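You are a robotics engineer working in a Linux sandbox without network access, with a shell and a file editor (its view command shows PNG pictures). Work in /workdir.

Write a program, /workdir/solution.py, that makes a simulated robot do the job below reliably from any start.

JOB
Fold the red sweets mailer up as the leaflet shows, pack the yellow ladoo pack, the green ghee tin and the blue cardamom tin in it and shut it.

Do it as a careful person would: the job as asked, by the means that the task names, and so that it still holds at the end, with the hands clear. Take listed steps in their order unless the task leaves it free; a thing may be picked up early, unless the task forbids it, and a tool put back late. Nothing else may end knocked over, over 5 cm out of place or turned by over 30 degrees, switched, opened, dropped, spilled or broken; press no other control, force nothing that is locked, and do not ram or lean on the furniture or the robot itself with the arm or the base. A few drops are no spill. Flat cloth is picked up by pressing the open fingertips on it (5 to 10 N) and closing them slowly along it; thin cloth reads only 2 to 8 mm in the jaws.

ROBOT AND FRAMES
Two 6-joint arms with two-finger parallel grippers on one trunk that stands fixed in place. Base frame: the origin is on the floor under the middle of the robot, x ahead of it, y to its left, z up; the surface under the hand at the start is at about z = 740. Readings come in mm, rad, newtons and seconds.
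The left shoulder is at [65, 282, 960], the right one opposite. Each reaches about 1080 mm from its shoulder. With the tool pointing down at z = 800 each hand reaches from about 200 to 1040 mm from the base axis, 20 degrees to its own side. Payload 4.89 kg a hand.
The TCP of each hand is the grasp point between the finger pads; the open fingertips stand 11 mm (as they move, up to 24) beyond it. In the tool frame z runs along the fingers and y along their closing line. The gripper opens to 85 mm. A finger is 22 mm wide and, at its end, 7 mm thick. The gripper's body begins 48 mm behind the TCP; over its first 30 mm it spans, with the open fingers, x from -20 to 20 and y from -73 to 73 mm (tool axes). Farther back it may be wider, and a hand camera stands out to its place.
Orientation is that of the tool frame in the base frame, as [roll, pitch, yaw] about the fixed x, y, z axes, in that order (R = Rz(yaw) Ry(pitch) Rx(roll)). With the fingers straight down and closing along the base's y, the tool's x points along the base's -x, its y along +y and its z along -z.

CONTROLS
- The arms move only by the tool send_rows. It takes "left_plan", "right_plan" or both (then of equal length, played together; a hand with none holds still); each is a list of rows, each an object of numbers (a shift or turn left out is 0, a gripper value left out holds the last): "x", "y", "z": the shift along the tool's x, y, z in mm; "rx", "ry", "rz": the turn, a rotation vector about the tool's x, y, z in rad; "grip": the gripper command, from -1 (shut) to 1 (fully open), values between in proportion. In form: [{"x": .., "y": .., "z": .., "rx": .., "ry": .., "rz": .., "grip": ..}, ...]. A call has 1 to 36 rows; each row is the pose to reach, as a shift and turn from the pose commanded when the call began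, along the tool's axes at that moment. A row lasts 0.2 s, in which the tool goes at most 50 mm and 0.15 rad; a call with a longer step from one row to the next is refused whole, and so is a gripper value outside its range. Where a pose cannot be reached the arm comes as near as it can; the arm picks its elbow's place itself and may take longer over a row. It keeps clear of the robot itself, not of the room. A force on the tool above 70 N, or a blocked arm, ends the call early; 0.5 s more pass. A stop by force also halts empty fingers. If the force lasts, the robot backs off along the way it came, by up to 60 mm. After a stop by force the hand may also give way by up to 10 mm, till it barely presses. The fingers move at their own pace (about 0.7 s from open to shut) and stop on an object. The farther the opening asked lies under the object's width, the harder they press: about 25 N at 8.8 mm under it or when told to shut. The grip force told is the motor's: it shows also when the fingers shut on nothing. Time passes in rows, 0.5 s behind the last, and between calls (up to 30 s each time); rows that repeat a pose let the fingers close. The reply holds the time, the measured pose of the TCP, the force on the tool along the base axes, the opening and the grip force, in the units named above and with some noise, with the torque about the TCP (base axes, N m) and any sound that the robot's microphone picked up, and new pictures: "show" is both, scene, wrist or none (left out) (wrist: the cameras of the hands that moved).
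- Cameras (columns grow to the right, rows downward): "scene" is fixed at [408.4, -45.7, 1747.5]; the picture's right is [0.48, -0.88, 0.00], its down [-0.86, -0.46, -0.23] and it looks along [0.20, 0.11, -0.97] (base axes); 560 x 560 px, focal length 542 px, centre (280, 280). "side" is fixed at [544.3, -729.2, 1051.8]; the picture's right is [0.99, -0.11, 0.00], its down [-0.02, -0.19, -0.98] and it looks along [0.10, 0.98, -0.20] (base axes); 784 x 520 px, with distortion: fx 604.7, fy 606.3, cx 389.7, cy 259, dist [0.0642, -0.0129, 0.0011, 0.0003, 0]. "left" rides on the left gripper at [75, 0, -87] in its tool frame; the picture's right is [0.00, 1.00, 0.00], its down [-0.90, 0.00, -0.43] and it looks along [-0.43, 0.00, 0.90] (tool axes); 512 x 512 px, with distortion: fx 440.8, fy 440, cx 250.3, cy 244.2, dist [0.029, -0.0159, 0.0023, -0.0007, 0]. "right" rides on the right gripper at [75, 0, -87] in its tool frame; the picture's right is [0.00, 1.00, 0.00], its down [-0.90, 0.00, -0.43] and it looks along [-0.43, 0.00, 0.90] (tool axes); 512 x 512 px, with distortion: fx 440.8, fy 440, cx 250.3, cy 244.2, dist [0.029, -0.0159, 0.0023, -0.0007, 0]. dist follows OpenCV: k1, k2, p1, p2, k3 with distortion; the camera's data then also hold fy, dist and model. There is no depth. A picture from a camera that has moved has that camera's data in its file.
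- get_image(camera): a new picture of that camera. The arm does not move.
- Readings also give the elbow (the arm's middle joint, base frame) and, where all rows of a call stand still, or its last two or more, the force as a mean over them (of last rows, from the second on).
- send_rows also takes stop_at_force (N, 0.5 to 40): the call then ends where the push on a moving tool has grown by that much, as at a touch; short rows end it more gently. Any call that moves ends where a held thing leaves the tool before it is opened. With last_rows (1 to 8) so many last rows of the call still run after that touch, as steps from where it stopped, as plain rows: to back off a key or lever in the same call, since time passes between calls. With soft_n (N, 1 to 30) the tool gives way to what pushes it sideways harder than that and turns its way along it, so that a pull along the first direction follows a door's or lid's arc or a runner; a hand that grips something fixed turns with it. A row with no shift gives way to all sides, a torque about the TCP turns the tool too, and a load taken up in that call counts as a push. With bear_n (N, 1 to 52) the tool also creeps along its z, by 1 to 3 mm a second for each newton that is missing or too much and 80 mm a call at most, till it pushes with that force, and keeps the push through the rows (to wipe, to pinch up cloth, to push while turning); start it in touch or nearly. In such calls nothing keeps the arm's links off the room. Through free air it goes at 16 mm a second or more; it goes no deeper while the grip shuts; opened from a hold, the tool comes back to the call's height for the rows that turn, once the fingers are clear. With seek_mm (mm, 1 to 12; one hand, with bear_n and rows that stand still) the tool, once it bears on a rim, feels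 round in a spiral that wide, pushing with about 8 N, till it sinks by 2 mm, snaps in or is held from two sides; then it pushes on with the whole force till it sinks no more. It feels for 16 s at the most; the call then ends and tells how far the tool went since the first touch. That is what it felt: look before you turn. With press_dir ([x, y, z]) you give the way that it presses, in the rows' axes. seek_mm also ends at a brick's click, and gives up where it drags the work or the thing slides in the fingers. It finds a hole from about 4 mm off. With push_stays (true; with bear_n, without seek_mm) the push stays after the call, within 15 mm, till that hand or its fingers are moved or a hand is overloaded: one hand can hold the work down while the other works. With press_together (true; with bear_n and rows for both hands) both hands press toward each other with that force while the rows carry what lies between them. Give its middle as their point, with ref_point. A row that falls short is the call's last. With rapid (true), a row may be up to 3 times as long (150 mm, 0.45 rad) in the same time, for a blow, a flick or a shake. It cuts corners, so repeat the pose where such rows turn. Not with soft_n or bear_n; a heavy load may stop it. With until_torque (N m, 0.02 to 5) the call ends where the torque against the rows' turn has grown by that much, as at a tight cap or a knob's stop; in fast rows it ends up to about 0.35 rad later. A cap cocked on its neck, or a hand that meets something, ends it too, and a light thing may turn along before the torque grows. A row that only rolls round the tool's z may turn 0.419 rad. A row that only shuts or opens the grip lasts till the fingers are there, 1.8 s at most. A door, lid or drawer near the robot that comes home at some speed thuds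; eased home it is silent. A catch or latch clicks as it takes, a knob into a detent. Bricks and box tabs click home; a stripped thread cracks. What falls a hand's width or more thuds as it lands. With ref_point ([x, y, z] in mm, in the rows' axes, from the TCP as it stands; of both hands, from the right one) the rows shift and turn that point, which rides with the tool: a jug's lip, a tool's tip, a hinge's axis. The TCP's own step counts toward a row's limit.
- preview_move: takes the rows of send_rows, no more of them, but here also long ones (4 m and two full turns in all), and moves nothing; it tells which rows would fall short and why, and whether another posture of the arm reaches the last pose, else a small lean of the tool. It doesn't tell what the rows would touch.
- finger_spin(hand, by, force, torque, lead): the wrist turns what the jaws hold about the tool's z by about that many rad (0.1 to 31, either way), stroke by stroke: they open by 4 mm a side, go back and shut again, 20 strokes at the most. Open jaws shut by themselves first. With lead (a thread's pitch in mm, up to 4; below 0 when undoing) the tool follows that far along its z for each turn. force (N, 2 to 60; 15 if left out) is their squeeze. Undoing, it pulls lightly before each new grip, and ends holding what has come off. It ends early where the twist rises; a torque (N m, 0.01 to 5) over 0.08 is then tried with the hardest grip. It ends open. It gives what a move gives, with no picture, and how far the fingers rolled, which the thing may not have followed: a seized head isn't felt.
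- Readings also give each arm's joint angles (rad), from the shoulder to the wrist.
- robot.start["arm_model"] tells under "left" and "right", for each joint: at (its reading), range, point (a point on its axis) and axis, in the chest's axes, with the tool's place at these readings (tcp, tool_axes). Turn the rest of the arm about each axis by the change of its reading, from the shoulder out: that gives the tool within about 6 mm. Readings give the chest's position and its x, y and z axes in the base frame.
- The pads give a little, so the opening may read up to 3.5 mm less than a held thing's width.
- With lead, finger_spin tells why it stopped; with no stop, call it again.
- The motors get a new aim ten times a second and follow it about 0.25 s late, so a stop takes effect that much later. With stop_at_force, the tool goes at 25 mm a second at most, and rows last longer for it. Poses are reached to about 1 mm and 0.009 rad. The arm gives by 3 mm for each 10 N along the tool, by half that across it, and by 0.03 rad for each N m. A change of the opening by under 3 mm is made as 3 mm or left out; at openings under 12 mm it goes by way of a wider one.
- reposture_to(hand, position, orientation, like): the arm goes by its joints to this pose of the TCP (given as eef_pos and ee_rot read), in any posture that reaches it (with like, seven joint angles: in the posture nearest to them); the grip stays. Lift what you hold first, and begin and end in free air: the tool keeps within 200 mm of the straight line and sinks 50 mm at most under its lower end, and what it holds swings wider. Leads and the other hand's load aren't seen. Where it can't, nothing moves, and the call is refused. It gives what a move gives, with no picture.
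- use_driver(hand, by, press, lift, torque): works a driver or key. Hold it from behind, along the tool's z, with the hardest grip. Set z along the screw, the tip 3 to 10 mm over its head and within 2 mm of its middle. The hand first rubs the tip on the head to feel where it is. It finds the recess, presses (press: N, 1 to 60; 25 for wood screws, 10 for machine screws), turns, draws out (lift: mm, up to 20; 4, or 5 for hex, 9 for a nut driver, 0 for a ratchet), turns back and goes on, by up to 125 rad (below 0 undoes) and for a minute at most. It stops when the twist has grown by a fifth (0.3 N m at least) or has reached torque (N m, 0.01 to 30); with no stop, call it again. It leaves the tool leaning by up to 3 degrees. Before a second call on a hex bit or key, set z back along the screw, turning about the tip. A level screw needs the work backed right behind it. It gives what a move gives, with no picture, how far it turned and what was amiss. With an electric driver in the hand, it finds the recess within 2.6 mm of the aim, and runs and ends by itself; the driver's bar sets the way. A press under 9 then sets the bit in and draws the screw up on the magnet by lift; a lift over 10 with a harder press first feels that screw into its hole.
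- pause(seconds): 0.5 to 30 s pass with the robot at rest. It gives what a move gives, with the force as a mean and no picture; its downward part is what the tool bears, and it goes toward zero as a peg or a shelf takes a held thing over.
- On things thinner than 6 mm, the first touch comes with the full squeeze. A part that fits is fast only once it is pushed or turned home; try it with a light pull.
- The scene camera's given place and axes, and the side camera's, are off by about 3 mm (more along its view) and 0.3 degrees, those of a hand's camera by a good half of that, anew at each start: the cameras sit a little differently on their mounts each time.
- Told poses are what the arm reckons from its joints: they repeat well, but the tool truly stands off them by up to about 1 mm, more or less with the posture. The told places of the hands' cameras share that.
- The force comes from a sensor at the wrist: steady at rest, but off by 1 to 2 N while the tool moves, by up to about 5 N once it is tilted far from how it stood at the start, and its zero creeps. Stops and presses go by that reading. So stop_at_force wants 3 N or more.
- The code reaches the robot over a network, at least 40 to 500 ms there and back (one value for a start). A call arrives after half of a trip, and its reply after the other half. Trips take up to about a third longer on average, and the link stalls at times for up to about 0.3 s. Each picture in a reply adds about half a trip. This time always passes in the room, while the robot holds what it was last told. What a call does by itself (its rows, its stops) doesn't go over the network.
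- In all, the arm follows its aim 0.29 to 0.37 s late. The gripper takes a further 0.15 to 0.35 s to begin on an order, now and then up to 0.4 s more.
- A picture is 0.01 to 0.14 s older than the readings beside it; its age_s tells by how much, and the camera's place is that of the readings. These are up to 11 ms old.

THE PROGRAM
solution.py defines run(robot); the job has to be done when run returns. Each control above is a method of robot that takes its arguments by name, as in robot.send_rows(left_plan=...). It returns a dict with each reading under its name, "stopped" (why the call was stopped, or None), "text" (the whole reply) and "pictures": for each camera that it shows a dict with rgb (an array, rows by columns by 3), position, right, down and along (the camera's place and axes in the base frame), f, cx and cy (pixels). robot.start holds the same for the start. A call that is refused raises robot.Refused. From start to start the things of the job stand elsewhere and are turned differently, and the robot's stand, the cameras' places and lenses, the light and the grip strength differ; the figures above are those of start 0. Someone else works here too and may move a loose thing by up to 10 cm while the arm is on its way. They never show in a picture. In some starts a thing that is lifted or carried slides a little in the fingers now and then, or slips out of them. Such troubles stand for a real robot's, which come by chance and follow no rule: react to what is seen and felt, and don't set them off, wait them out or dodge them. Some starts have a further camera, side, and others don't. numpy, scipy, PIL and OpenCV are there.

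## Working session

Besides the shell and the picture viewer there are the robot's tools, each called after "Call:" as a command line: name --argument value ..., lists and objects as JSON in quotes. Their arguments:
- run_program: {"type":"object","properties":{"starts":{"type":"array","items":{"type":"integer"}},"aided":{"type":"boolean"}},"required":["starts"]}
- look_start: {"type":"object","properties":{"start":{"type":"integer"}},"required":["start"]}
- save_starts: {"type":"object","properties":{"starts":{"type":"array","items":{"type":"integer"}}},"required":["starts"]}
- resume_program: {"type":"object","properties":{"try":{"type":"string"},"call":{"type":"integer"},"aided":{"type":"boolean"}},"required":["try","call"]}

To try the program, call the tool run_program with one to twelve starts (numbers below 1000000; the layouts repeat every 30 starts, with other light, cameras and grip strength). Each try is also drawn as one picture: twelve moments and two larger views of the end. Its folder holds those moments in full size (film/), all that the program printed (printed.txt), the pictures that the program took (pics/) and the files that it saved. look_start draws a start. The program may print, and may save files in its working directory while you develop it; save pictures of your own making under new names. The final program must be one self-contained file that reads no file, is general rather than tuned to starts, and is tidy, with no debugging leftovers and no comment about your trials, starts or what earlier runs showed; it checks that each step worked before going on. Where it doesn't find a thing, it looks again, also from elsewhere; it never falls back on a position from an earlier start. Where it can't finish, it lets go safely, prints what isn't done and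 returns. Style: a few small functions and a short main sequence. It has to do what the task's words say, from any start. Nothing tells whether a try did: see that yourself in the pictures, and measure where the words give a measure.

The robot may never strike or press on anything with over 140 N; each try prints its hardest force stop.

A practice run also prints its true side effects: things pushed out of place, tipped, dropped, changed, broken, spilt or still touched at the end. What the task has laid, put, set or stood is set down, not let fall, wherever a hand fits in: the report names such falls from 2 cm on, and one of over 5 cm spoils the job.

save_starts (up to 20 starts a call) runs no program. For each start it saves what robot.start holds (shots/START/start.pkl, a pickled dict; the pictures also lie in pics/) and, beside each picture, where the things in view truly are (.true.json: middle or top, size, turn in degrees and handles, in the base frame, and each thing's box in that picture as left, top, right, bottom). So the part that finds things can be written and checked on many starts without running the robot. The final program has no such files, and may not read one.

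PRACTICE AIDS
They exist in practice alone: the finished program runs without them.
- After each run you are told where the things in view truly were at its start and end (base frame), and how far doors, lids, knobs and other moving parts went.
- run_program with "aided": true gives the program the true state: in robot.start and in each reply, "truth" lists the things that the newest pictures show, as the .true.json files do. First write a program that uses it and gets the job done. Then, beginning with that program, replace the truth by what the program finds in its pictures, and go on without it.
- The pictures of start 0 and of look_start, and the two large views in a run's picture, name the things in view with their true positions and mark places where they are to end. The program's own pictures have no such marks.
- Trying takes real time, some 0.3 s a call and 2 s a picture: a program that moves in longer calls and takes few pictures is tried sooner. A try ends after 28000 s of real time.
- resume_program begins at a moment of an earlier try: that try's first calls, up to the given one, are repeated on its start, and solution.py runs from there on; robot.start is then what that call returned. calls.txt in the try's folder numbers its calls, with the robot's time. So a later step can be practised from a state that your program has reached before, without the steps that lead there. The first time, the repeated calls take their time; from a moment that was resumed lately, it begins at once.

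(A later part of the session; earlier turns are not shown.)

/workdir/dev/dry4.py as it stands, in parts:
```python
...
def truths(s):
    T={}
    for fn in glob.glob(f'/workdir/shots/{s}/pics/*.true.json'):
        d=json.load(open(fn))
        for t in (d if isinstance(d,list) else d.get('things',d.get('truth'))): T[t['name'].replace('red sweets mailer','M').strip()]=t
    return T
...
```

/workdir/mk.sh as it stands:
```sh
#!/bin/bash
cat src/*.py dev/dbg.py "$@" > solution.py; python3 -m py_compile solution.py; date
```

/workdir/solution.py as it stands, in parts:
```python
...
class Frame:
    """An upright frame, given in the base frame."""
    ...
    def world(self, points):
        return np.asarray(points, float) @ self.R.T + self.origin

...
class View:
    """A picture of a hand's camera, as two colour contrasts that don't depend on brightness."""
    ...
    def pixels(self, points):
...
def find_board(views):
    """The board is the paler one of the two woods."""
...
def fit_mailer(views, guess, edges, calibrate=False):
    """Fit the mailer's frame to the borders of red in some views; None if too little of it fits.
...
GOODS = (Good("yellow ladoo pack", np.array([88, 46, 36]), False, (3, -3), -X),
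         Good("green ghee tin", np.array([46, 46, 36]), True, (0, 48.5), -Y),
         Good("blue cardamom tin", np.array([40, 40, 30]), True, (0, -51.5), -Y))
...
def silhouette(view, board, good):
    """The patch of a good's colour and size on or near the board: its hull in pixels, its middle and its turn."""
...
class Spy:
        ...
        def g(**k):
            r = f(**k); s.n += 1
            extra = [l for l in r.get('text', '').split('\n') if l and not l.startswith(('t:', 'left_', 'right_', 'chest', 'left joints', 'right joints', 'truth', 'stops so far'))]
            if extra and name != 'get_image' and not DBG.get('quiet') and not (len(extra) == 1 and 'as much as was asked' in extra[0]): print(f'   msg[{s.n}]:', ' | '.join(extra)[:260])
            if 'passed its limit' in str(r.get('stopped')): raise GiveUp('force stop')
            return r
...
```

```bash
cd /workdir && cat src/c_fold.py src/d_pack.py src/e_lid.py dev/m1.py dev/dbg.py
```

```text
# ---------------------------------------------------------------- folding the tray

# A panel that lies flat: the hand that raises it, its outward direction, a point of its crease,
# its length from there, and the push that grips its free edge.
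Flap = namedtuple("Flap", "hand out crease length push")
FRONT_WALL = Flap(RIGHT, -X, np.array([-59, -28, 0]), 63, 11.5)
BACK_EAR = {s: Flap(s, s * Y, np.array([83, s * 90, 0]), 54.5, 5) for s in HAND}
SIDE_WALL = {s: Flap(s, s * Y, np.array([0, s * 161, 0]), 62.4, 5) for s in HAND}
CLEAR = 130          # TCP height over the board that clears the tray's walls
HOOK = 44.0          # opening of a hand that works with its outer finger alone


def hold(arms, box, side, spot, lean=20, force=28, height=3):
    """Press the mailer on the board with one hand's shut fingertips, and leave the hand there."""
    axes = tool_axes(side * Y, side * Y, lean)
    arms.hop({side: box.pose((*spot, height + 12), axes)}, box.origin[2] + CLEAR, wait=2)
    idle = arms.force(side)
    if not arms.touch(side, -16 * Z, 4, step=2.5):
        raise GiveUp("the mailer's floor is not where it was seen")
    arms.bear(side, -Z, force, wait=4, push_stays=True)
    slack = (arms.force(side) - idle) * (1, 1, 0) / STIFFNESS
    arms.bear(side, -Z, force, [shifted(arms.aim[side], slack)], wait=3, push_stays=True)


def retire(arms, box, *sides):
    """Lift hands straight up, then park them on their own sides."""
    up = {s: shifted(arms.aim[s], Z * max(0, box.origin[2] + CLEAR - arms.aim[s].p[2])) for s in sides}
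    arms.travel({s: [up[s], box.pose((0, s * 230, 170), tool_axes(s * Y), 0.0)] for s in sides})


def behind(box, flap, angle, lean, depth=0.0, beyond=0.0):
    """The half-open hand with its outer finger's pad behind a flap, the tip a depth past the flap's free edge."""
    axes = tool_axes(-X if flap.out[1] else flap.hand * Y, flap.out, lean)
    ray, back = flap.out * cos(angle) + Z * sin(angle), flap.out * sin(angle) - Z * cos(angle)
    edge = flap.crease + 1.5 * (Z + back) + ray * (flap.length + beyond)
    return box.pose(edge + depth * (axes[:, 2] if angle + lean < 90 else -ray), axes, HOOK,
                    fingertip(HOOK, np.sign(axes[:, 1] @ flap.out)))


def loosen(arms, box, flap, angle=28):
    """Lift a flat flap by the friction of a pad on its edge, so that it stays a little off the board.

    Returns how far the edge and the board were felt from where they were seen."""
    side, inward = flap.hand, -box.R @ flap.out
    arms.hop({side: shifted(behind(box, flap, 0, 8, beyond=4), 3 * Z)}, box.origin[2] + CLEAR, wait=3)
    idle = arms.force(side)
    arms.lean_on(side, -Z, 1.8, idle, first=3.5)
    push = arms.lean_on(side, inward, flap.push + 1, idle, first=6)
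    offset = arms.aim[side].p - behind(box, flap, 0, 8).p
    felt = offset - inward * push / STIFFNESS + 0.5 * Z
    log("loosen", push, box.R.T @ offset)
    arms.move({side: [shifted(behind(box, flap, a, 8, beyond=-a * flap.push / 250), offset) for a in np.linspace(0, angle, 9)[1:]]}, step=6, wait=1)
    tell("lifted")
    arms.travel({side: [shifted(arms.aim[side], -16 * inward)]}, wait=0)
    return felt


def fold_over(arms, box, flap, end, lean=24):
    """Loosen a flat flap, get a finger under it and fold it to an angle."""
    side, felt = flap.hand, loosen(arms, box, flap)
    arms.move({side: [shifted(behind(box, flap, 0, lean, beyond=6), felt + 2.6 * Z)]}, step=12, wait=1)
    tell("loose")
    arc = [shifted(behind(box, flap, a, lean, np.clip(a / 5 + 3, 5, 13), -0.7), felt)
           for a in np.linspace(8, end, 22)]
    arms.move({side: arc[:6]}, step=12, wait=1)
    tell("hooked")
    arms.move({side: arc[6:]}, step=12, wait=2)
    tell("folded")
    arms.move({side: arc[-3:6:-2] + [shifted(arc[7], box.R @ flap.out * 15)]}, step=30)


def fold_front_ear(arms, box, side, wall=72):
    """Sweep one finger round an ear of the raised front wall, and squeeze the ear against the wall."""
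    up, inner = -X * cos(wall) + Z * sin(wall), X * sin(wall) + Z * cos(wall)

    def at(depth, y, height=26, gap=36):
        point = -59 * X + 1.5 * Z + depth * inner + side * y * Y + height * up
        return box.pose(point, tool_axes(side * Y, -X, np.interp(y, (105, 140), (90 - wall, 0))), gap)

    def round_ear(a):
        reach, finger = np.interp(a, (0, 45, 80), (40, 36, 25)), np.interp(a, (70, 110), (13, 0))
        return at(reach * sin(a) - 1.5 * cos(a) - finger - 18, 101 + reach * cos(a) + 1.5 * sin(a))

    sweep = [round_ear(a) for a in range(-10, 151, 10)] + [at(-8, 60)]
    arms.hop({side: at(-62, 141, 42)}, box.origin[2] + CLEAR, wait=0)
    arms.move({side: sweep[:7]}, step=12, wait=1)
    tell("50")
    arms.move({side: sweep[7:]}, step=12, wait=1)
    tell("swept")
    arms.move({side: [at(2, 58, gap=20), at(2, 58, gap=7)]}, wait=3)
    tell("squeezed")
    arms.move({side: [at(2, 58, gap=20)] * 2 + sweep[:7:-1]}, step=20)


def raise_back_wall(arms, box):
    """Pinch the left back ear, swing the wall up by it and press the ear on the floor."""
    def at(angle, gap):
        spot = np.array([59, 90, 1.5]) + turn(Y, -angle) @ np.array([44, 0, 34])
        return box.pose(spot, tool_axes(-X, X, 58 - angle), gap, part=np.zeros(3))

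    arms.hop({LEFT: shifted(at(0, 40), 45 * Z)}, box.origin[2] + CLEAR, wait=0)
    arms.move({LEFT: [at(0, 40)]}, step=15, wait=1)
    arms.move({LEFT: [at(0, 0)]}, wait=3)
    log("gap", arms.pose(LEFT).gap)
    tell("pinched")
    arms.move({LEFT: [at(a, 0) for a in range(6, 46, 6)]}, wait=1)
    tell("42")
    arms.move({LEFT: [at(a, 0) for a in (*range(48, 91, 6), 92)]}, wait=1)
    tell("90")
    arms.lean_on(LEFT, -Z, 22, arms.force(LEFT), first=3)


def tilt_lid_back(arms, box, side, angle=55):
    """Push the upright lid back, out of the way of the side walls and the goods."""
    axes = tool_axes(-X, -X, 25)
    arc = [box.pose((46 + 92 * sin(a), side * 35, 66 + 92 * cos(a) + 8 * sin(a)), axes) for a in np.linspace(-12, angle, 9)]
    arms.hop({side: arc[0]}, arc[0].p[2] + 10, wait=0)
    arms.move({side: arc}, step=20, wait=1)
    tell("tilted")
    arms.move({side: arc[-2:0:-2]}, step=40)


def press_ears(arms, box, side, gap=14):
    """Draw the front wall upright by its ear, and hold both walls by the two ears of one side."""
    def at(wall):
        spot = np.array([-59, side * 88, 1.5]) + turn(Y, wall) @ np.array([-50, 0, 44.5])
        return box.pose(spot + (gap / 2 + 4.7) * X, tool_axes(side * Y), gap)

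    arms.hop({side: shifted(at(62), 9 * Z)}, box.origin[2] + CLEAR, wait=2)
    if not arms.touch(side, -16 * Z, 3, step=2.5):
        raise GiveUp("the front ear is not where it was seen")
    tell("on ear")
    arms.bear(side, -Z, 8, wait=3)
    sunk = (arms.aim[side].p - at(62).p) * Z
    arms.bear(side, -Z, 8, [shifted(at(a), sunk) for a in (*range(64, 92, 2), 93)], wait=3)
    tell("drawn")
    arms.bear(side, -Z, 26, wait=5, push_stays=True)
    log("ears at", box.local(arms.pose(side).p) - Z * fingertip(gap)[2])


def let_go(arms, side, gap=24, back=45):
    """Open the jaws and draw the hand back along its fingers."""
    opened = arms.pose(side)._replace(gap=gap)
    arms.move({side: [opened]}, wait=3)
    arms.travel({side: [shifted(opened, -back * opened.R[:, 2])]}, wait=0)


def stand_wall(arms, box, side):
    """Turn a side wall's inner half up, pinch it and carry the wall upright by it."""
    flap = SIDE_WALL[side]
    ray = lambda angle: flap.out * cos(angle) + Z * sin(angle)
    felt = loosen(arms, box, flap, 50)
    arms.move({side: [shifted(behind(box, flap, 0, 24, beyond=6), felt + 2.6 * Z)]}, step=12, wait=1)
    tell("loose")

    def at(outer, gap=0.0, grip=33):
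        inner = 66 + 0.45 * (outer - 10)
        spot = 93.2 * flap.out + 1.5 * Z + 63 * ray(outer) + 6.9 * ray(0.63 * outer + 0.37 * inner) + grip * ray(inner)
        return shifted(box.pose(spot, tool_axes(-X, flap.out, 90 - inner), gap), felt)

    arms.move({side: [shifted(behind(box, flap, a, 24, a / 3 + 3, -0.7), felt) for a in range(10, 61, 10)]}, step=12, wait=1)
    tell("hooked")
    arms.move({side: [at(10, 24, 37), at(10, 0, 37)]}, step=12, wait=4)
    log("gap", arms.pose(side).gap)
    tell("pinched")
    arms.move({side: [at(a) for a in range(16, 47, 6)]}, wait=1)
    tell("45")
    arms.move({side: [at(a) for a in range(52, 89, 6)]}, wait=1)
    tell("87")
    arms.move({side: [at(a) for a in (76, 64, 52)]}, wait=1)
    let_go(arms, side, 30, 40)


def roll_wall(arms, box, side, halfway=None):
    """Turn the inner half of a standing side wall over the ears, and pinch it down to its slots."""
    out = side * Y

    def at(y, z, lean=20, gap=62):
        return box.pose(out * y + Z * z, tool_axes(-X, out, lean), gap, fingertip(gap, -side))

    def over(angle, *hand):
        y = 91 - 7 * sin(angle / 2) - 46 * sin(angle) + 1.5 * cos(angle) + 5 * (angle < 90)
        return at(y, 64.5 + 7 * cos(angle / 2) + 46 * cos(angle) + 1.5 * sin(angle), *hand)

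    def pinch(gap, z=6.5):
        return at(95.2 - gap, z, 0, gap)

    arms.hop({side: at(185, 92)}, box.origin[2] + 165, wait=0)
    arms.move({side: [at(140, 98), at(115, 108)] + [over(a) for a in range(0, 81, 10)]}, step=15, wait=1)
    tell("80")
    if halfway:
        halfway()
    down = [over(*hand) for hand in ((90,), (100,), (110, 18, 58), (120, 15, 53), (130, 12, 47), (140, 8, 42))]
    arms.move({side: down + [pinch(40, 22), pinch(44)]}, step=8, wait=1)
    tell("low")
    arms.move({side: [pinch(gap) for gap in (37, 30, 23, 16, 10) for _ in range(3)] + [pinch(10)._replace(gap=0)]}, wait=3)
    log("pinch", arms.pose(side).gap)
    tell("pinched")
    arms.move({side: [pinch(10)._replace(gap=26)]}, wait=3)
    tell("let go")
    ridge = box.pose(out * 86 + 76 * Z, tool_axes())
    arms.travel({side: [shifted(arms.aim[side], 72 * Z)] + [ridge] * 4})
    arms.touch(side, -14 * Z, 3, step=2.5)
    arms.bear(side, -Z, 22, wait=8)
    log("ridge", box.local(arms.pose(side).p) - Z * fingertip(0)[2])
    tell("pressed")


def ease(arms, side, by=5):
    """Lift a pressing hand a little, by its measured place."""
    goal, slack = arms.pose(side).p[2] + by, arms.force(side)[2] / 1.7
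    for _ in range(4):
        miss = goal - arms.pose(side).p[2]
        if abs(miss) < 0.5:
            break
        arms.move({side: [shifted(arms.aim[side], (miss + slack) * Z)]}, step=4, wait=2)
        slack = 0
        log("ease", miss, arms.force(side))


# ---------------------------------------------------------------- packing

def pack(arms, box, good, seen):
    """Take a thing by its top, and set it down at its place in the tray."""
    side, grip = RIGHT, good.height - 12
    tight, loose = good.width - 5, good.width + 7
    over = seen.pose(grip * Z, tool_axes(), good.width + 22, fingertip(good.width))
    arms.hop({side: over}, box.origin[2] + CLEAR, wait=2)
    arms.move({side: [over._replace(gap=tight)]}, wait=4)
    log("gap", arms.pose(side).gap, arms.reply["right_grasp_force"])
    down = box.pose((*good.place, 3 + grip), tool_axes(good.camera), tight, fingertip(good.width))
    gate = box.pose((-15, -215, CLEAR), tool_axes(good.camera), tight, np.zeros(3))
    arms.hop({side: gate}, gate.p[2], wait=0)
    arms.hop({side: shifted(down, 45 * Z)}, gate.p[2])
    tell("over")
    arms.move({side: [shifted(down, 8 * Z)]}, step=10, wait=1)
    arms.touch(side, -12 * Z, 3, step=2)
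    log("down", box.local(arms.pose(side).p) - Z * fingertip(good.width)[2], arms.force(side))
    arms.move({side: [arms.aim[side]._replace(gap=loose)]}, wait=3)
    arms.travel({side: [shifted(arms.aim[side], 40 * Z)]}, step=20, wait=0)
    arms.hop({side: gate._replace(gap=loose)}, gate.p[2], wait=0)


# ---------------------------------------------------------------- shutting the lid

def on_lid(lid, point):
    """A point given for the upright lid (X outward, Z from its crease), with the lid turned forward by an angle."""
    return np.array([59.5, 0, 64.5]) + turn(Y, -lid) @ point


def at_wing(box, side, wing=0, lid=0, gap=0.0, off=0):
    """The hand at the outer corner of a wing, or a distance off it."""
    ray = turn(Z, side * wing) @ (side * Y)
    axes = turn(Y, -lid) @ tool_axes(ray, ray, 22)
    return box.pose(on_lid(lid, side * 82 * Y + 42 * ray + 73 * Z) - off * axes[:, 2], axes, gap)


def take_wings(arms, box, lid):
    """Pinch both wings of a lid that leans at about an angle, and set the lid upright by them."""
    def astride(side, off):
        return shifted(at_wing(box, side, gap=70, off=off), -box.R @ X * 82 * sin(lid))

    arms.travel({s: [shifted(astride(s, 50), box.R @ Y * s * 50), astride(s, 50)] for s in HAND}, wait=0)
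    arms.move({s: [astride(s, 0)] + [at_wing(box, s, gap=16)] * 3 for s in HAND}, step=12, wait=1)
    arms.move({s: [at_wing(box, s)] for s in HAND}, wait=4)
    log("gap", arms.pose(LEFT).gap, arms.pose(RIGHT).gap)
    tell("pinched")


def leave_wing(arms, box, side, wing, lid):
    arms.move({side: [at_wing(box, side, wing, lid, 14)]}, wait=3)
    off = at_wing(box, side, wing, lid, 14, 32)
    arms.travel({side: [off, off, shifted(off, box.R @ Y * side * 75)]}, step=25, wait=0)


def crease_tuck(arms, box, lid=-20):
    """Pinch the tuck flap and turn it forward about its crease."""
    def at(tuck, gap=0.0, height=35):
        spot = on_lid(lid, 114.6 * Z + turn(Y, -tuck) @ (15 * Y + height * Z))
        return box.pose(spot, turn(Y, -lid - tuck) @ tool_axes(Y), gap)

    above = at(0, 80, 75)
    arms.hop({LEFT: above}, above.p[2], wait=0)
    arms.move({LEFT: [at(0, 80)]}, step=20, wait=1)
    arms.move({LEFT: [at(0)]}, wait=4)
    log("gap", arms.pose(LEFT).gap)
    tell("pinched")
    arms.move({LEFT: [at(a) for a in range(8, 105, 8)]}, step=15, wait=2)
    tell("104")
    arms.move({LEFT: [at(a) for a in range(96, 47, -8)] + [at(48, 30)] * 4 + [at(48, 30, 85)]}, step=15)
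    tell("off")
    retire(arms, box, LEFT)


def sink_wings(arms, box):
    """Roll both pinched wings in, and lower the lid by them till they are inside the side walls."""
    arms.move({s: [at_wing(box, s, a) for a in range(8, 97, 8)] for s in HAND}, wait=2)
    tell("rolled")
    arms.move({s: [at_wing(box, s, 96, a) for a in range(6, 43, 6)] for s in HAND}, wait=2)
    tell("sunk")


def tuck_in(arms, box):
    """Take the lid over from the wings, steer the tuck flap behind the front wall and press the lid home."""
    def astride(lid, tuck, gap=None):
        top = on_lid(lid, np.array([1.5, -20, 86]))
        chord = top - on_lid(lid, 114.6 * Z + turn(Y, -tuck) @ np.array([1.5, -20, 30]))
        lean, gap = (0, gap) if gap else (np.degrees(np.arctan2(chord[2], chord[0])), np.linalg.norm(chord))
        axes = tool_axes(-Y, -X, lean)
        return box.pose(top, axes, gap, fingertip(gap, np.sign(axes[0, 1])))

    def backstop(x, y, z):
        return box.pose((x, y, z), tool_axes(Y, X + Y, 30))

    leave_wing(arms, box, RIGHT, 96, 42)
    tell("R off")
    arms.hop({RIGHT: shifted(astride(42, 50), 15 * Z)}, box.origin[2] + 200, wait=0)
    arms.move({RIGHT: [astride(42, 50)]}, wait=1)
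    tell("R on top")
    leave_wing(arms, box, LEFT, 96, 42)
    tell("L off")
    arms.move({RIGHT: [astride(48, 54), astride(54, 60)]})
    arms.travel({LEFT: [backstop(90, 190, 110), backstop(85, 20, 45)]}, step=30, wait=0)
    arms.move({LEFT: [backstop(70, 10, 45)]}, wait=1)
    tell("backstop")
    arms.move({RIGHT: [astride(54, a) for a in range(66, 127, 6)]}, wait=2)
    tell("114")
    arms.move({RIGHT: [astride(a, 126) for a in (58, 62, 66, 70)]}, wait=2)
    tell("70")
    arms.move({RIGHT: [astride(70, 90), astride(72, 60), astride(74, 0, 62)]}, wait=1)
    tell("open")
    arms.move({RIGHT: [astride(a, 0, 62) for a in (78, 82, 86)]}, step=5, wait=1)
    tell("86")
    arms.bear(RIGHT, -Z, 12, wait=8)
    tell("home")


def true_good(good):
    tell('good', ('scene', 'side')); t = DBG['T'].get(good.name)
    return Frame((*t['centre'][:2], 752), wrap(t['yaw'], 180) if 'ladoo' in good.name else 0)


def run(robot):
    globals()['CAMS'] = ('scene',)
    arms = begin(robot); box = true_box(('scene', 'side'))
    retire(arms, box, LEFT, RIGHT)
    hold(arms, box, LEFT, (35, 14), 28); tell('held')
    fold_over(arms, box, FRONT_WALL, 142); box = true_box()
    fold_front_ear(arms, box, RIGHT); tell('rest')
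    fold_over(arms, box, BACK_EAR[RIGHT], 170); tell('rest')
    retire(arms, box, LEFT, RIGHT); box = true_box()
    hold(arms, box, RIGHT, (30, -25), 20)
    fold_front_ear(arms, box, LEFT); tell('rest')
    fold_over(arms, box, BACK_EAR[LEFT], 170); tell('rest')
    retire(arms, box, LEFT); box = true_box()
    hold(arms, box, RIGHT, (-8, -30), 15)
    raise_back_wall(arms, box); tell('held')
    tilt_lid_back(arms, box, RIGHT); box = true_box()
    press_ears(arms, box, RIGHT)
    let_go(arms, LEFT); retire(arms, box, LEFT); box = true_box()
    stand_wall(arms, box, LEFT); box = true_box()
    roll_wall(arms, box, LEFT, lambda: ease(arms, RIGHT))
    retire(arms, box, LEFT, RIGHT); box = true_box()
    hold(arms, box, LEFT, (0, 22), 15)
    stand_wall(arms, box, RIGHT); box = true_box()
    roll_wall(arms, box, RIGHT)
    retire(arms, box, LEFT, RIGHT); box = true_box()
    for good in GOODS:
        pack(arms, box, good, Frame(box.world((80, -350, 0)), 0) if 'box' in DBG else true_good(good))
    retire(arms, box, RIGHT); box = true_box()
    crease_tuck(arms, box)
    take_wings(arms, box, -18)
    box = Frame((570, 120, 752), 0)
    arms.move({s: [at_wing(box, s)] for s in HAND}, step=12, wait=1); tell('moved')
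    sink_wings(arms, box)
    tuck_in(arms, box)
    retire(arms, box, LEFT, RIGHT)
    tell('end', ('scene', 'side', 'left', 'right'))


# ---- debug
import os
DBG = {}; CAMS = ('scene', 'left')
def log(*a):
    print('  ', *[np.round(x, 1).tolist() if isinstance(x, (np.ndarray, float, np.floating)) else x for x in a])
def truth(r):
    return {t['name'].replace('red sweets mailer', 'M').strip(): t for t in r.get('truth', [])}
class Spy:
    def __init__(s, robot): s.r = robot; s.n = 0; s.start = robot.start; s.Refused = getattr(robot, 'Refused', Exception)
    def __getattr__(s, name):
        f = getattr(s.r, name)
        def g(**k):
            r = f(**k); s.n += 1
            extra = [l for l in r.get('text', '').split('\n') if l and not l.startswith(('t:', 'left_', 'right_', 'chest', 'left joints', 'right joints', 'truth', 'stops so far'))]
            if extra and name != 'get_image' and not DBG.get('quiet') and not (len(extra) == 1 and 'as much as was asked' in extra[0]): print(f'   msg[{s.n}]:', ' | '.join(extra)[:260])
            if 'passed its limit' in str(r.get('stopped')): raise GiveUp('force stop')
            return r
        return g
def tell(label, cams=None):
    arms = DBG['arms']
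    if DBG.get('quiet'): return print(f'[{arms.robot.n}] {label}')
    T = {}
    for c in cams or CAMS: T.update(truth(arms.robot.get_image(camera=c)))
    DBG['T'] = T
    ang = ' '.join(f"{''.join(w[0] for w in n.split()[1:]) if n != 'M lid' else 'lid'}={t['now']:.0f}" for n, t in sorted(T.items()) if 'now' in t and abs(t['now']) > 1.5)
    if DBG.get('only'): ang = ' '.join(a for a in ang.split() if a.split('=')[0] in DBG['only'])
    m = T.get('M', {})
    hs = ' '.join(f"{HAND[h][0].upper()}{np.round(arms.force(h), 0).astype(int).tolist()}" for h in HAND).replace(', ', ',')
    print(f"[{arms.robot.n}] {label}: M{[int(v) for v in m.get('centre', [])]} y{m.get('yaw')} t{m.get('tilt')} {ang} | {hs}".replace(', ', ','))
def begin(robot, first=0):
    arms = Arms(Spy(robot)); arms.robot.n = first; DBG['arms'] = arms; return arms
def true_box(cams=None):
    if 'box' in DBG: return DBG['box']
    tell('box', cams); m = DBG['M'] = DBG['T'].get('M') or DBG['M']; return Frame((*m['centre'][:2], 752), m['yaw'] + 90)
```

```bash
cd /workdir && cat dev/m4.py dev/tv5.py dev/tv6.py dev/dry.py dev/dry4.py dev/keep.py; ls runs | tail -30; ls shots | head -40
```

```text
import pickle
SHOTS = []
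def snap(arms, label, *cams):
    for c in cams:
        r = arms.robot.get_image(camera=c)
        SHOTS.append(dict(label=label, cam=c, pic=r['pictures'][c], truth=truth(r), hands={s: tuple(arms.pose(s)) for s in HAND}))
    pickle.dump(SHOTS, open('shots.pkl', 'wb'))
def known(name):
    return next(t[name] for t in [s['truth'] for s in SHOTS[::-1]] + [truth(DBG['arms'].robot.start)] if name in t)
def blank():
    m = known('M'); return Frame((*m['centre'][:2], 752), m['yaw'] + 90)
def canonical(bx, by):
    x = bx + np.interp(bx, (524, 684), (-62, -80))
    return Frame((x, min(by + 80, x / 2), 752), np.interp(bx, (524, 684), (0, 8)))

def run(robot):
    DBG['quiet'] = True
    arms = begin(robot)
    down = lambda s, x, y, h: Pose(np.array([x, y + 31 * s, 752 + h - 111.]), tool_axes(-s * Y, s * Y, 25), OPEN)
    views = lambda n: [View(x['pic'], np.zeros(6)) for x in SHOTS[-n:]]
    arms.travel({s: [down(s, 590, 50 + s * 190, 580)] for s in HAND}, wait=2)
    snap(arms, 'survey', 'left', 'right')
    start, board = find_blank(views(2)), find_board(views(2))
    bx, by = board.origin[:2]
    arms.travel({LEFT: [down(LEFT, 590, 400, 500)]}, wait=0)
    for g in GOODS:
        c = known(g.name)['centre']
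        for off in ((60, -90, 170), (0, 0, 110)):
            arms.travel({RIGHT: [Pose(np.array([c[0], c[1], 752.]) + off, tool_axes(), OPEN)]}, wait=2)
            snap(arms, g.name, 'right')
    end = canonical(bx, by)
    print('board', bx, by, 'from', start.origin, start.yaw, 'to', end.origin, end.yaw)
    for _ in range(5):
        if np.linalg.norm(start.origin - end.origin) < 15 and abs(wrap(end.yaw - start.yaw)) < 4: break
        want = slide_blank(arms, start, end)
        arms.hop({s: down(s, *(want.world(60 * X) + s * 150 * Y)[:2], 420) for s in HAND}, 900, wait=2)
        snap(arms, 'slid', 'left', 'right')
        start = find_blank(views(2)); print('now', start.origin, start.yaw, 'miss', np.round(start.origin - want.origin), round(wrap(start.yaw - want.yaw)))
    box = start
    arms.hop({s: box.pose((30, s * 170, 170), tool_axes(-s * Y), OPEN) for s in HAND}, 900, wait=2)
    snap(arms, 'cal1', 'left', 'right')
    arms.travel({s: [box.pose((0, s * 150, 170), tool_axes(), OPEN)] for s in HAND}, wait=2)
    snap(arms, 'cal0', 'left', 'right')
    arms.travel({s: [box.pose((0, s * 230, 170), tool_axes(s * Y), OPEN)] for s in HAND}, wait=2)
    snap(arms, 'park', 'left', 'right')
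    print('t', arms.reply['t'])
import pickle,numpy as np,sys,time,glob,cv2
sys.path.insert(0,'/workdir')
import solution as S
from dev.dry4 import truths
from PIL import Image
L=[]
S.log=lambda *a:L.append(int(a[1]))
np.set_printoptions(precision=1,suppress=True,linewidth=220)
W=np.zeros((6*128,12*128,3),'u1')
for i,d in enumerate(sorted(glob.glob('runs/04[34]_start*'))):
    sh=pickle.load(open(d+'/shots.pkl','rb')); T=truths(int(d.split('start')[1])); m=np.zeros(6)
    V=[S.View(x['pic'],m) for x in sh[-6:] if x['cam']=='right']
    t=sh[-1]['truth']['M']; S.fit_mailer(V,S.Frame((*t['centre'][:2],752),t['yaw']+90),S.FLAT,True)
    sv=[S.View(x['pic'],m) for x in sh[:2]]; B=S.find_board(sv)
    for j,g in enumerate(S.GOODS):
        t=T[g.name]; c=S.silhouette(sv[1],B,g); V=[S.View(x['pic'],m) for x in sh if x['label']==g.name]; t0=time.time()
        f=S.fit_good(V,B,g)
        print(d[9:],g.name[:6],'coarse',c and c[1][:2]-t['centre'][:2],'fit',f and (f.middle-t['centre'],round(np.degrees(np.arccos(f.axes[2,2]))),f.axes[:2,2],None if g.round else round(S.wrap(np.degrees(np.arctan2(f.axes[1,0],f.axes[0,0]))-t['yaw'],180),1)),'true tilt',t['tilt'],L[-1],round(time.time()-t0,1))
        for k,v in enumerate(V):
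            im=v.picture['rgb'].copy(); s=S.silhouette(v,B,g)
            if s: cv2.polylines(im,[s[0]],True,(0,255,255),1)
            u=v.pixels(np.array(t['centre'],float)); w=(300,170,160)[j]
            r,cc=(i//4)*3+j,(i%4)*2+k
            W[r*128:r*128+128,cc*128:cc*128+128]=cv2.resize(cv2.getRectSubPix(im,(w,w),tuple(map(float,u))),(128,128),interpolation=cv2.INTER_AREA)
Image.fromarray(W[:,:1024]).save('v/a.png')
import pickle,numpy as np,sys,time,glob,cv2
sys.path.insert(0,'/workdir')
import solution as S
from dev.dry4 import truths
from scipy.optimize import least_squares
S.log=lambda *a:None
np.set_printoptions(precision=1,suppress=True,linewidth=220)
D={g.name:[] for g in S.GOODS}
for i,d in enumerate(sorted(glob.glob('runs/04[34]_start*'))):
    sh=pickle.load(open(d+'/shots.pkl','rb')); T=truths(int(d.split('start')[1])); m=np.zeros(6)
    V=[S.View(x['pic'],m) for x in sh[-6:] if x['cam']=='right']
    t=sh[-1]['truth']['M']; S.fit_mailer(V,S.Frame((*t['centre'][:2],752),t['yaw']+90),S.FLAT,True)
    sv=[S.View(x['pic'],m) for x in sh[:2]]; B=S.find_board(sv)
    for j,g in enumerate(S.GOODS):
        t=T[g.name]; V=[S.View(x['pic'],m) for x in sh if x['label']==g.name][(0 if g.round else 1):]
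        if t['tilt']<2: D[g.name].append((t,[(v,S.silhouette(v,B,g)[0]) for v in V]))
print(t)
for g in S.GOODS:
    def f(p):
        out=[]
        rim=S.AROUND if g.round else np.array([(1,1),(1,-1),(-1,1),(-1,-1)])
        sh=np.vstack([np.c_[rim*p[0]/2,0*rim[:,0]+p[2]],np.c_[rim*p[1]/2,0*rim[:,0]]]) if g.round else np.vstack([np.c_[rim*p[:2]/2,0*rim[:,0]+z] for z in (0,p[2])])
        for k,(t,vs) in enumerate(D[g.name]):
            q=p[3+3*k:6+3*k]; P=S.Frame((t['centre'][0]+q[0],t['centre'][1]+q[1],752),t['yaw']+q[2]).world(sh)
            for v,h in vs: out.append((v.pixels(P)@S.AROUND.T).max(0)-(h@S.AROUND.T).max(0))
        return np.concatenate(out+[p[3:]*0.5])
    r=least_squares(f,np.r_[g.size,np.zeros(3*len(D[g.name]))].astype(float),loss='soft_l1',f_scale=0.5)
    print(g.name,r.x[:3],np.abs(r.fun).mean().round(2),r.x[3:].reshape(-1,3)[:,:2].T)
"""fast dry run: python3 -m dev.dry bx by dx dy yaw ...  (board centre, box offset, yaw)"""
import sys, pickle, numpy as np
from scipy.spatial.transform import Rotation as Rot
import solution as S
START=pickle.load(open('/workdir/shots/0/start.pkl','rb'))
def nrm(v): return v/np.linalg.norm(v,axis=-1,keepdims=True)
def geom(s,p,R,gap):
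    z=R[:,:,2]; W=p-242*z; base=np.array([60,420*s,960.]); d=W-base; r=np.hypot(d[:,0],d[:,1])
    phi=np.arctan2(d[:,1],d[:,0])+s*np.arcsin(np.clip(112/r,-1,1))
    n=np.stack([-np.sin(phi),np.cos(phi),0*phi],1); u=np.stack([np.cos(phi),np.sin(phi),0*phi],1)
    a5=nrm(np.cross(z,n)); c4=W-100*a5; e=c4-base; a=(e*u).sum(1); b=e[:,2]; D=np.hypot(a,b)
    q3=np.arccos(np.clip((D*D-425**2-392**2)/(2*425*392),-1,1)); q2=np.arctan2(a,b)-np.arctan2(392*np.sin(q3),425+392*np.cos(q3))
    q4=np.degrees(q2+q3-np.arctan2((a5*u).sum(1),a5[:,2]))+90; q5=np.degrees(np.arccos((n*z).sum(1)))
    x=R[:,:,0]; q6=np.degrees(np.unwrap(np.arctan2((np.cross(-a5,x)*z).sum(1),(-a5*x).sum(1))))
    m={'far':817-D,'q2':np.degrees(q2)+95,'q3':164-np.degrees(q3),'q4':np.minimum(q4+66,273-q4),'q5':np.minimum(q5,180-q5)-10,'q6':175-abs(q6),'r':r-130}
    lat=n*s; sh=base-138*lat; el=base+425*(u*np.sin(q2)[:,None]+[0,0,1]*np.cos(q2)[:,None])+7*lat; c3=c4+127*lat
    out=[]
    def cap(nm,A,B,rr,k):
        for t in np.linspace(0,1,k): out.append((nm,A+(B-A)*t+0*p,rr))
    T=lambda x,y,zz:p+R[:,:,0]*x+R[:,:,1]*np.reshape(y,(-1,1))+z*np.reshape(zz,(-1,1))
    cap('base',base-[0,0,160],base,65,4); cap('shoulder',base,sh,60,4); cap('upper',sh,el-130*lat,56,14); cap('elbow',el-130*lat,el,58,4); cap('fore',el,c3,42,12)
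    cap('w1',c3,c4,42,4); cap('w2',c4+(c4-W)*0.15,W,42,4); cap('w3',W-15*z,p-110*z,42,5); cap('cam',T(45,0,-120),T(84,0,-100),20,3); cap('box',T(-42,0,-110),T(-42,0,-95),20,2)
    wide=gap>40
    for y in (1,-1):
        cap('link',T(0,y*np.where(wide,55,45),-70),T(0,y*np.where(wide,55,12),-25),20,3); cap('tip',T(0,y*(gap/2+3),-20),T(0,y*(gap/2+3),np.where(wide,5,14)),11,3)
    return m,np.array([o[0] for o in out]),np.stack([o[1] for o in out],1),np.array([o[2] for o in out])
class Fake:
    Refused=Exception
    def __init__(s):
        s.start=START
        s.P={h:(np.array(s.start[h+'_eef_pos']),Rot.from_euler('xyz',s.start[h+'_ee_rot']).as_matrix(),85.) for h in ('left','right')}
        s.t=0; s.rows=[]; s.calls=0
    def reply(s,stopped=None):
        r={'t':s.t,'stopped':stopped,'text':'heard: click, click','pictures':{}}
        for h,(p,R,g) in s.P.items():
            r[h+'_eef_pos']=p.tolist(); r[h+'_ee_rot']=Rot.from_matrix(R).as_euler('xyz').tolist(); r[h+'_finger_gap']=max(g,3); r[h+'_contact_force']=[0,0,0]; r[h+'_grasp_force']=0; r[h+'_torque']=[0,0,0]
        return r
    def get_image(s,camera): return s.reply()
    def send_rows(s,left_plan=None,right_plan=None,**k):
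        pl={h:p for h,p in (('left',left_plan),('right',right_plan)) if p}; P0=dict(s.P); n=len(next(iter(pl.values())))
        f=sys._getframe(); who=[]
        while f:
            if f.f_code.co_filename.endswith('solution.py') and f.f_code.co_name not in('move','travel','hop','touch','bear','g','lean_on','run'): who.append(f.f_code.co_name)
            f=f.f_back
        key='>'.join(who[::-1])
        if 'stop_at_force' in k: n=max(1,n//2)
        for i in range(n):
            for h,p in pl.items():
                r=p[i]; p0,R0,_=P0[h]
                new=(p0+R0@[r['x'],r['y'],r['z']],R0@Rot.from_rotvec([r['rx'],r['ry'],r['rz']]).as_matrix(),(r['grip']+1)*42.5)
                assert np.linalg.norm(new[0]-s.P[h][0])<50.01 and np.trace(new[1]@s.P[h][1].T)>1+2*np.cos(0.1501)
                s.P[h]=new
            s.rows.append((key,dict(s.P)))
        s.t+=0.2*n+0.8; s.calls+=1
        return s.reply('force' if 'stop_at_force' in k else None)
def judge(rows,board,lim=20):
    keys=np.array([r[0] for r in rows]); G={}; res={}
    def note(kind,v,what=None,limit=lim):
        for k in dict.fromkeys(keys):
            i=np.flatnonzero(keys==k); j=i[v[i].argmin()]
            if v[j]<limit: res.setdefault(str(k),[]).append(f"{kind}={v[j]:.0f}"+(f"({what(j)})" if what else ''))
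    for h,s in (('left',1),('right',-1)):
        G[h]=m,N,C,r=geom(s,*[np.array([x[1][h][k] for x in rows]) for k in range(3)])
        for k,v in m.items(): note(h[0].upper()+k,v,limit=lim if k in('far','r') else 5)
        a=np.isin(N,('base','shoulder','upper')); b=~a&~np.isin(N,('elbow','fore'))
        d=np.linalg.norm(C[:,a,None]-C[:,None,b],axis=3)-r[a][:,None]-r[b]
        note(h[0].upper()+'self',d.min((1,2)),lambda j:N[b][d[j].min(0).argmin()],5)
        b=~np.isin(N,('base','shoulder')); c=C[:,b]
        for nm,d in (('plate',np.hypot(np.maximum(0,c[...,0]-205),np.maximum(0,c[...,2]-800))-r[b]),('pole',np.hypot(c[...,0]-60,c[...,1])-r[b]-20),
                     ('leaflet',(board[0]+262+0.577*(np.minimum(c[...,2],1060)-740)-c[...,0])*0.866-r[b]+np.maximum(0,c[...,2]-1060)),('table',np.where(np.isin(N[b],('tip','link')),99,c[...,2]-752-r[b]))):
            note(h[0].upper()+nm,d.min(1),lambda j:N[b][d[j].argmin()],10 if nm=='table' else lim)
    (_,N,A,r),(_,_,B,_)=G['left'],G['right']; k=~np.isin(N,('base','shoulder')); N=N[k]; r=r[k]
    d=np.linalg.norm(A[:,k,None].astype('f4')-B[:,None,k].astype('f4'),axis=3)-r[:,None]-r
    note('arms',d.min((1,2)),lambda j:'/'.join(N[list(np.unravel_index(d[j].argmin(),d[j].shape))]),12)
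    return res
def dry(bx,by,dx,dy,yaw,fn=None,show=True):
    f=Fake(); S.DBG.update(quiet=True,box=S.Frame((bx+dx,by+dy,752),yaw)); S.log=lambda *a:None; S.tell=lambda *a,**k:None
    S.Arms.lean_on=lambda self,side,direction,force,idle,first,**k:(self.move({side:[S.shifted(self.aim[side],first*direction)]},wait=8),force)[1]
    (fn or S.run)(f); res=judge(f.rows,(bx,by))
    if show:
        print('board',bx,by,'box',bx+dx,by+dy,yaw,'time %.0f'%f.t,'calls',f.calls)
        for k,v in res.items(): print('    ',k,' '.join(v))
    return res
if __name__=='__main__':
    a=list(map(float,sys.argv[1:]))
    for i in range(0,len(a),5): dry(*a[i:i+5])
import sys; sys.path.insert(0,'/workdir')
import numpy as np, solution as S, pickle
from dev import dry
import json,glob
def truths(s):
    T={}
    for fn in glob.glob(f'/workdir/shots/{s}/pics/*.true.json'):
        d=json.load(open(fn))
        for t in (d if isinstance(d,list) else d.get('things',d.get('truth'))): T[t['name'].replace('red sweets mailer','M').strip()]=t
    return T
if __name__=='__main__':
  orig=S.slide_blank
  for s in map(int,sys.argv[1:]):
    T=truths(s); dry.START=pickle.load(open(f'/workdir/shots/{s}/start.pkl','rb'))
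    bx,by=T['pale packing board']['centre'][:2]
    S.known=lambda n:T[n]
    S.snap=lambda *a:None
    st=[S.Frame((*T['M']['centre'][:2],752),T['M']['yaw']+90)]
    S.blank=lambda:st[-1]
    def slide(arms,a,b): orig(arms,a,b); st.append(b)
    S.slide_blank=slide; S.print=lambda *a:None
    print('start',s)
    dry.dry(bx,by,0,0,0)
import sys; sys.path.insert(0,'/workdir')
import numpy as np, solution as S
from dev import dry
f=dry.Fake(); box=S.Frame((520,150,752),0); S.DBG.update(quiet=True,box=box); S.log=lambda *a:None; S.tell=lambda *a,**k:None
S.Arms.lean_on=lambda self,side,direction,force,idle,first,**k:(self.move({side:[S.shifted(self.aim[side],first*direction)]},wait=8),force)[1]
S.pack=lambda *a:None; S.crease_tuck=lambda *a:1/0
try: S.run(f)
except ZeroDivisionError: pass
keys=np.array([r[0] for r in f.rows])
m,N,C,r=dry.geom(-1,*[np.array([x[1]['right'][k] for x in f.rows]) for k in range(3)])
C=C-box.origin
for k in dict.fromkeys(keys):
    c=C[keys==k][:,~np.isin(N,('base','shoulder'))]; rr=r[~np.isin(N,('base','shoulder'))]+0*c[...,0]
    low=c[...,2]-rr<44
    if low.any():
        p=c[low]; q=rr[low]; print(k,'X',int((p[:,0]-q).min()),int((p[:,0]+q).max()),'Y',int((p[:,1]-q).min()))
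032_start0
033_start0
034_start0
035_start0
036_start0
037_start0
038_start0
039_start0
040_start0
041_start0
042_start1
042_start10
042_start11
042_start14
042_start15
042_start21
042_start25
042_start28
042_start3
042_start5
042_start7
042_start8
043_start14
044_start1
044_start11
044_start15
044_start21
044_start25
044_start5
044_start8
0
1
10
11
12
13
14
15
16
17
18
19
2
20
21
22
23
24
25
26
27
28
29
3
4
5
6
7
8
9
```

View /workdir/start0/pics/000_scene.png

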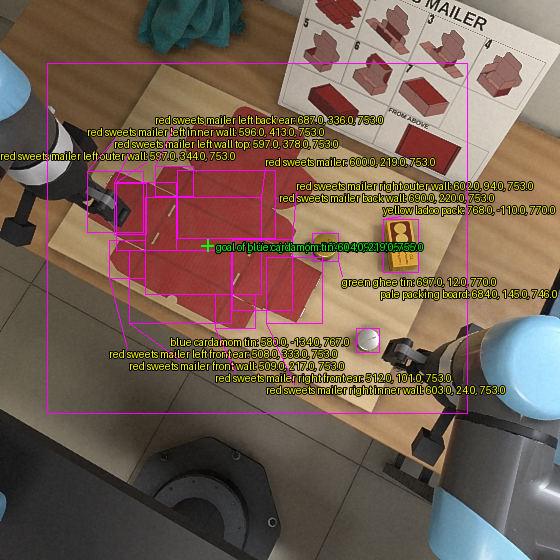

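```bash
cd /workdir && ./mk.sh dev/m4.py && python3 dev/tv5.py && python3 dev/tv6.py
```

```text
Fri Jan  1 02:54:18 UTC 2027
start14 yellow coarse [ 3.9 -0.7] fit None true tilt 0 64 0.1
start14 green  coarse [ 2.1 -1.7] fit (array([ 1.8,  1.1, -3.9]), 5, array([-0.1, -0.1]), None) true tilt 0 13 0.1
start14 blue c coarse [ 1.7 -0.1] fit (array([ 1.3,  0.6, -3.2]), 5, array([-0. , -0.1]), None) true tilt 0 10 0.1
start1 yellow coarse [-5.   3.6] fit None true tilt 0 65 0.1
start1 green  coarse [-8.2  2.4] fit (array([ 1.4,  0.4, -5.3]), 7, array([-0.1, -0.1]), None) true tilt 0 25 0.1
start1 blue c coarse [-4.7 -0.4] fit (array([ 1.5, -1.2, -4.6]), 4, array([-0.1, -0. ]), None) true tilt 0 13 0.1
start11 yellow coarse [0.5 1.9] fit None true tilt 0 47 0.0
start11 green  coarse [-1.8  1.8] fit (array([ 0.9,  0.9, -4.9]), 6, array([-0.1, -0.1]), None) true tilt 0 16 0.1
start11 blue c coarse [-4.2  1.8] fit (array([ 0.6, -0.4, -5.7]), 23, array([-0.1, -0.4]), None) true tilt 31 7 0.1
start15 yellow coarse [-6.7  0.7] fit (array([ 1. ,  0.7, -7. ]), 6, array([-0.1,  0. ]), np.float64(-1.2)) true tilt 0 29 0.1
start15 green  coarse None fit (array([-0.5,  1.3, -3.6]), 6, array([-0.1, -0.1]), None) true tilt 0 16 0.1
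start15 blue c coarse None fit (array([-0.7,  0.5, -3.1]), 5, array([-0.1, -0.1]), None) true tilt 0 11 0.2
start21 yellow coarse [-1.6 -0.8] fit None true tilt 0 50 0.1
start21 green  coarse [-4.3  1. ] fit (array([ 2.2,  1.2, -5. ]), 6, array([-0.1, -0.1]), None) true tilt 0 17 0.1
start21 blue c coarse [-3. -3.] fit (array([ 1. ,  0.3, -3.8]), 4, array([-0., -0.]), None) true tilt 0 10 0.1
start25 yellow coarse [-1.9  2. ] fit (array([ 2.9,  0.2, -8.4]), 86, array([-0.9,  0.4]), np.float64(1.7)) true tilt 0 35 0.1
start25 green  coarse [-2.9  0.1] fit (array([ 1.9, -0.3, -6.9]), 19, array([-0.1, -0.3]), None) true tilt 23 8 0.1
start25 blue c coarse [-2.1 -0.8] fit (array([ 0.6, -0.5, -3.5]), 5, array([-0.1, -0.1]), None) true tilt 0 12 0.1
start5 yellow coarse [-0.5  1.3] fit None true tilt 0 49 0.1
start5 green  coarse [-4.5  1.9] fit (array([ 0.8,  1.5, -3.3]), 9, array([-0.1, -0.1]), None) true tilt 0 18 0.1
start5 blue c coarse None fit None true tilt 87 45 0.1
start8 yellow coarse None fit None true tilt 12 52 0.0
start8 green  coarse [-0.3  0.5] fit (array([ 3.4,  0.1, -4.7]), 5, array([-0.1, -0. ]), None) true tilt 0 15 0.1
start8 blue c coarse [ 0.5 -2.6] fit (array([ 3. , -0.3, -4.3]), 4, array([-0.1, -0.1]), None) true tilt 0 11 0.1
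{'name': 'blue cardamom tin', 'centre': [539.0, -327.0, 767.0], 'size': [40.0, 40.0, 30.0], 'yaw': 112.0, 'tilt': 0, 'foot_top_z': [752.0, 782.0]}
yellow ladoo pack [91.5 47.1 23.7] 1.26 [[ 4.7  4.9  4.2  3.1  6.8  5.1  5. ]
 [ 0.7 -0.7  0.5  0.9 -0.6  0.7  0.4]]
green ghee tin [44.3 42.4 33.8] 0.87 [[ 0.8 -0.1 -0.5 -1.6  0.9 -0.2  2. ]
 [ 0.5 -0.5 -0.1  0.8  0.3  0.7 -0.6]]
blue cardamom tin [38.5 38.1 28.2] 0.55 [[ 0.9  0.6 -1.4  0.2 -0.1  2.2]
 [ 0.1 -1.8  0.2 -0.2 -1.  -1. ]]
```

View /workdir/v/a.png

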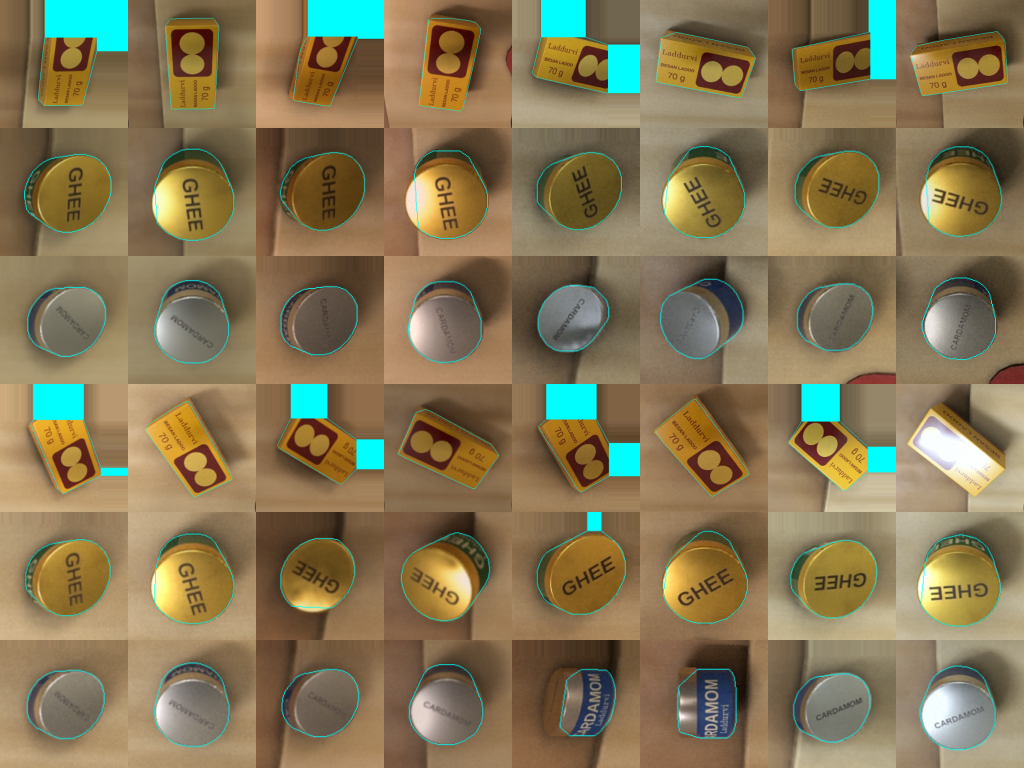

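```bash
cd /workdir && cat > dev/tv7.py <<'E'
import pickle,numpy as np,sys,glob,cv2
sys.path.insert(0,'/workdir')
import solution as S
from dev.dry4 import truths
from PIL import Image
S.log=lambda *a:None
W=[]
for d in ['runs/044_start11','runs/044_start25','runs/044_start1']:
    sh=pickle.load(open(d+'/shots.pkl','rb')); T=truths(int(d.split('start')[1])); m=np.zeros(6)
    V=[S.View(x['pic'],m) for x in sh[-6:] if x['cam']=='right']
    t=sh[-1]['truth']['M']; S.fit_mailer(V,S.Frame((*t['centre'][:2],752),t['yaw']+90),S.FLAT,True)
    B=S.find_board([S.View(x['pic'],m) for x in sh[:2]]); g=S.GOODS[0]; t=T[g.name]; print(t)
    v=[S.View(x['pic'],m) for x in sh if x['label']==g.name][1]
    P=S.Frame((*t['centre'][:2],752),t['yaw']).world([(x*44,y*23,z) for x in(1,-1) for y in (1,-1) for z in (0,36)])
    u=v.pixels(P); c=u.mean(0).astype(int); 
    im=np.ascontiguousarray(v.picture['rgb'].copy()); cv2.polylines(im,[S.silhouette(v,B,g)[0]],True,(0,255,255),1)
    for q in u: cv2.circle(im,tuple(np.round(q).astype(int).tolist()),2,(255,0,255),-1)
    W.append(cv2.getRectSubPix(im,(300,300),tuple(map(float,c))))
Image.fromarray(np.hstack(W)).save('v/a.png')
E
python3 dev/tv7.py
```

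```text
{'name': 'yellow ladoo pack', 'centre': [718.0, -103.0, 770.0], 'size': [88.0, 46.0, 36.0], 'yaw': 78.0, 'tilt': 0, 'foot_top_z': [752.0, 788.0]}
{'name': 'yellow ladoo pack', 'centre': [633.0, -75.0, 770.0], 'size': [88.0, 46.0, 36.0], 'yaw': -118.0, 'tilt': 0, 'foot_top_z': [752.0, 788.0]}
{'name': 'yellow ladoo pack', 'centre': [626.0, -101.0, 770.0], 'size': [88.0, 46.0, 36.0], 'yaw': 171.0, 'tilt': 0, 'foot_top_z': [752.0, 788.0]}
```

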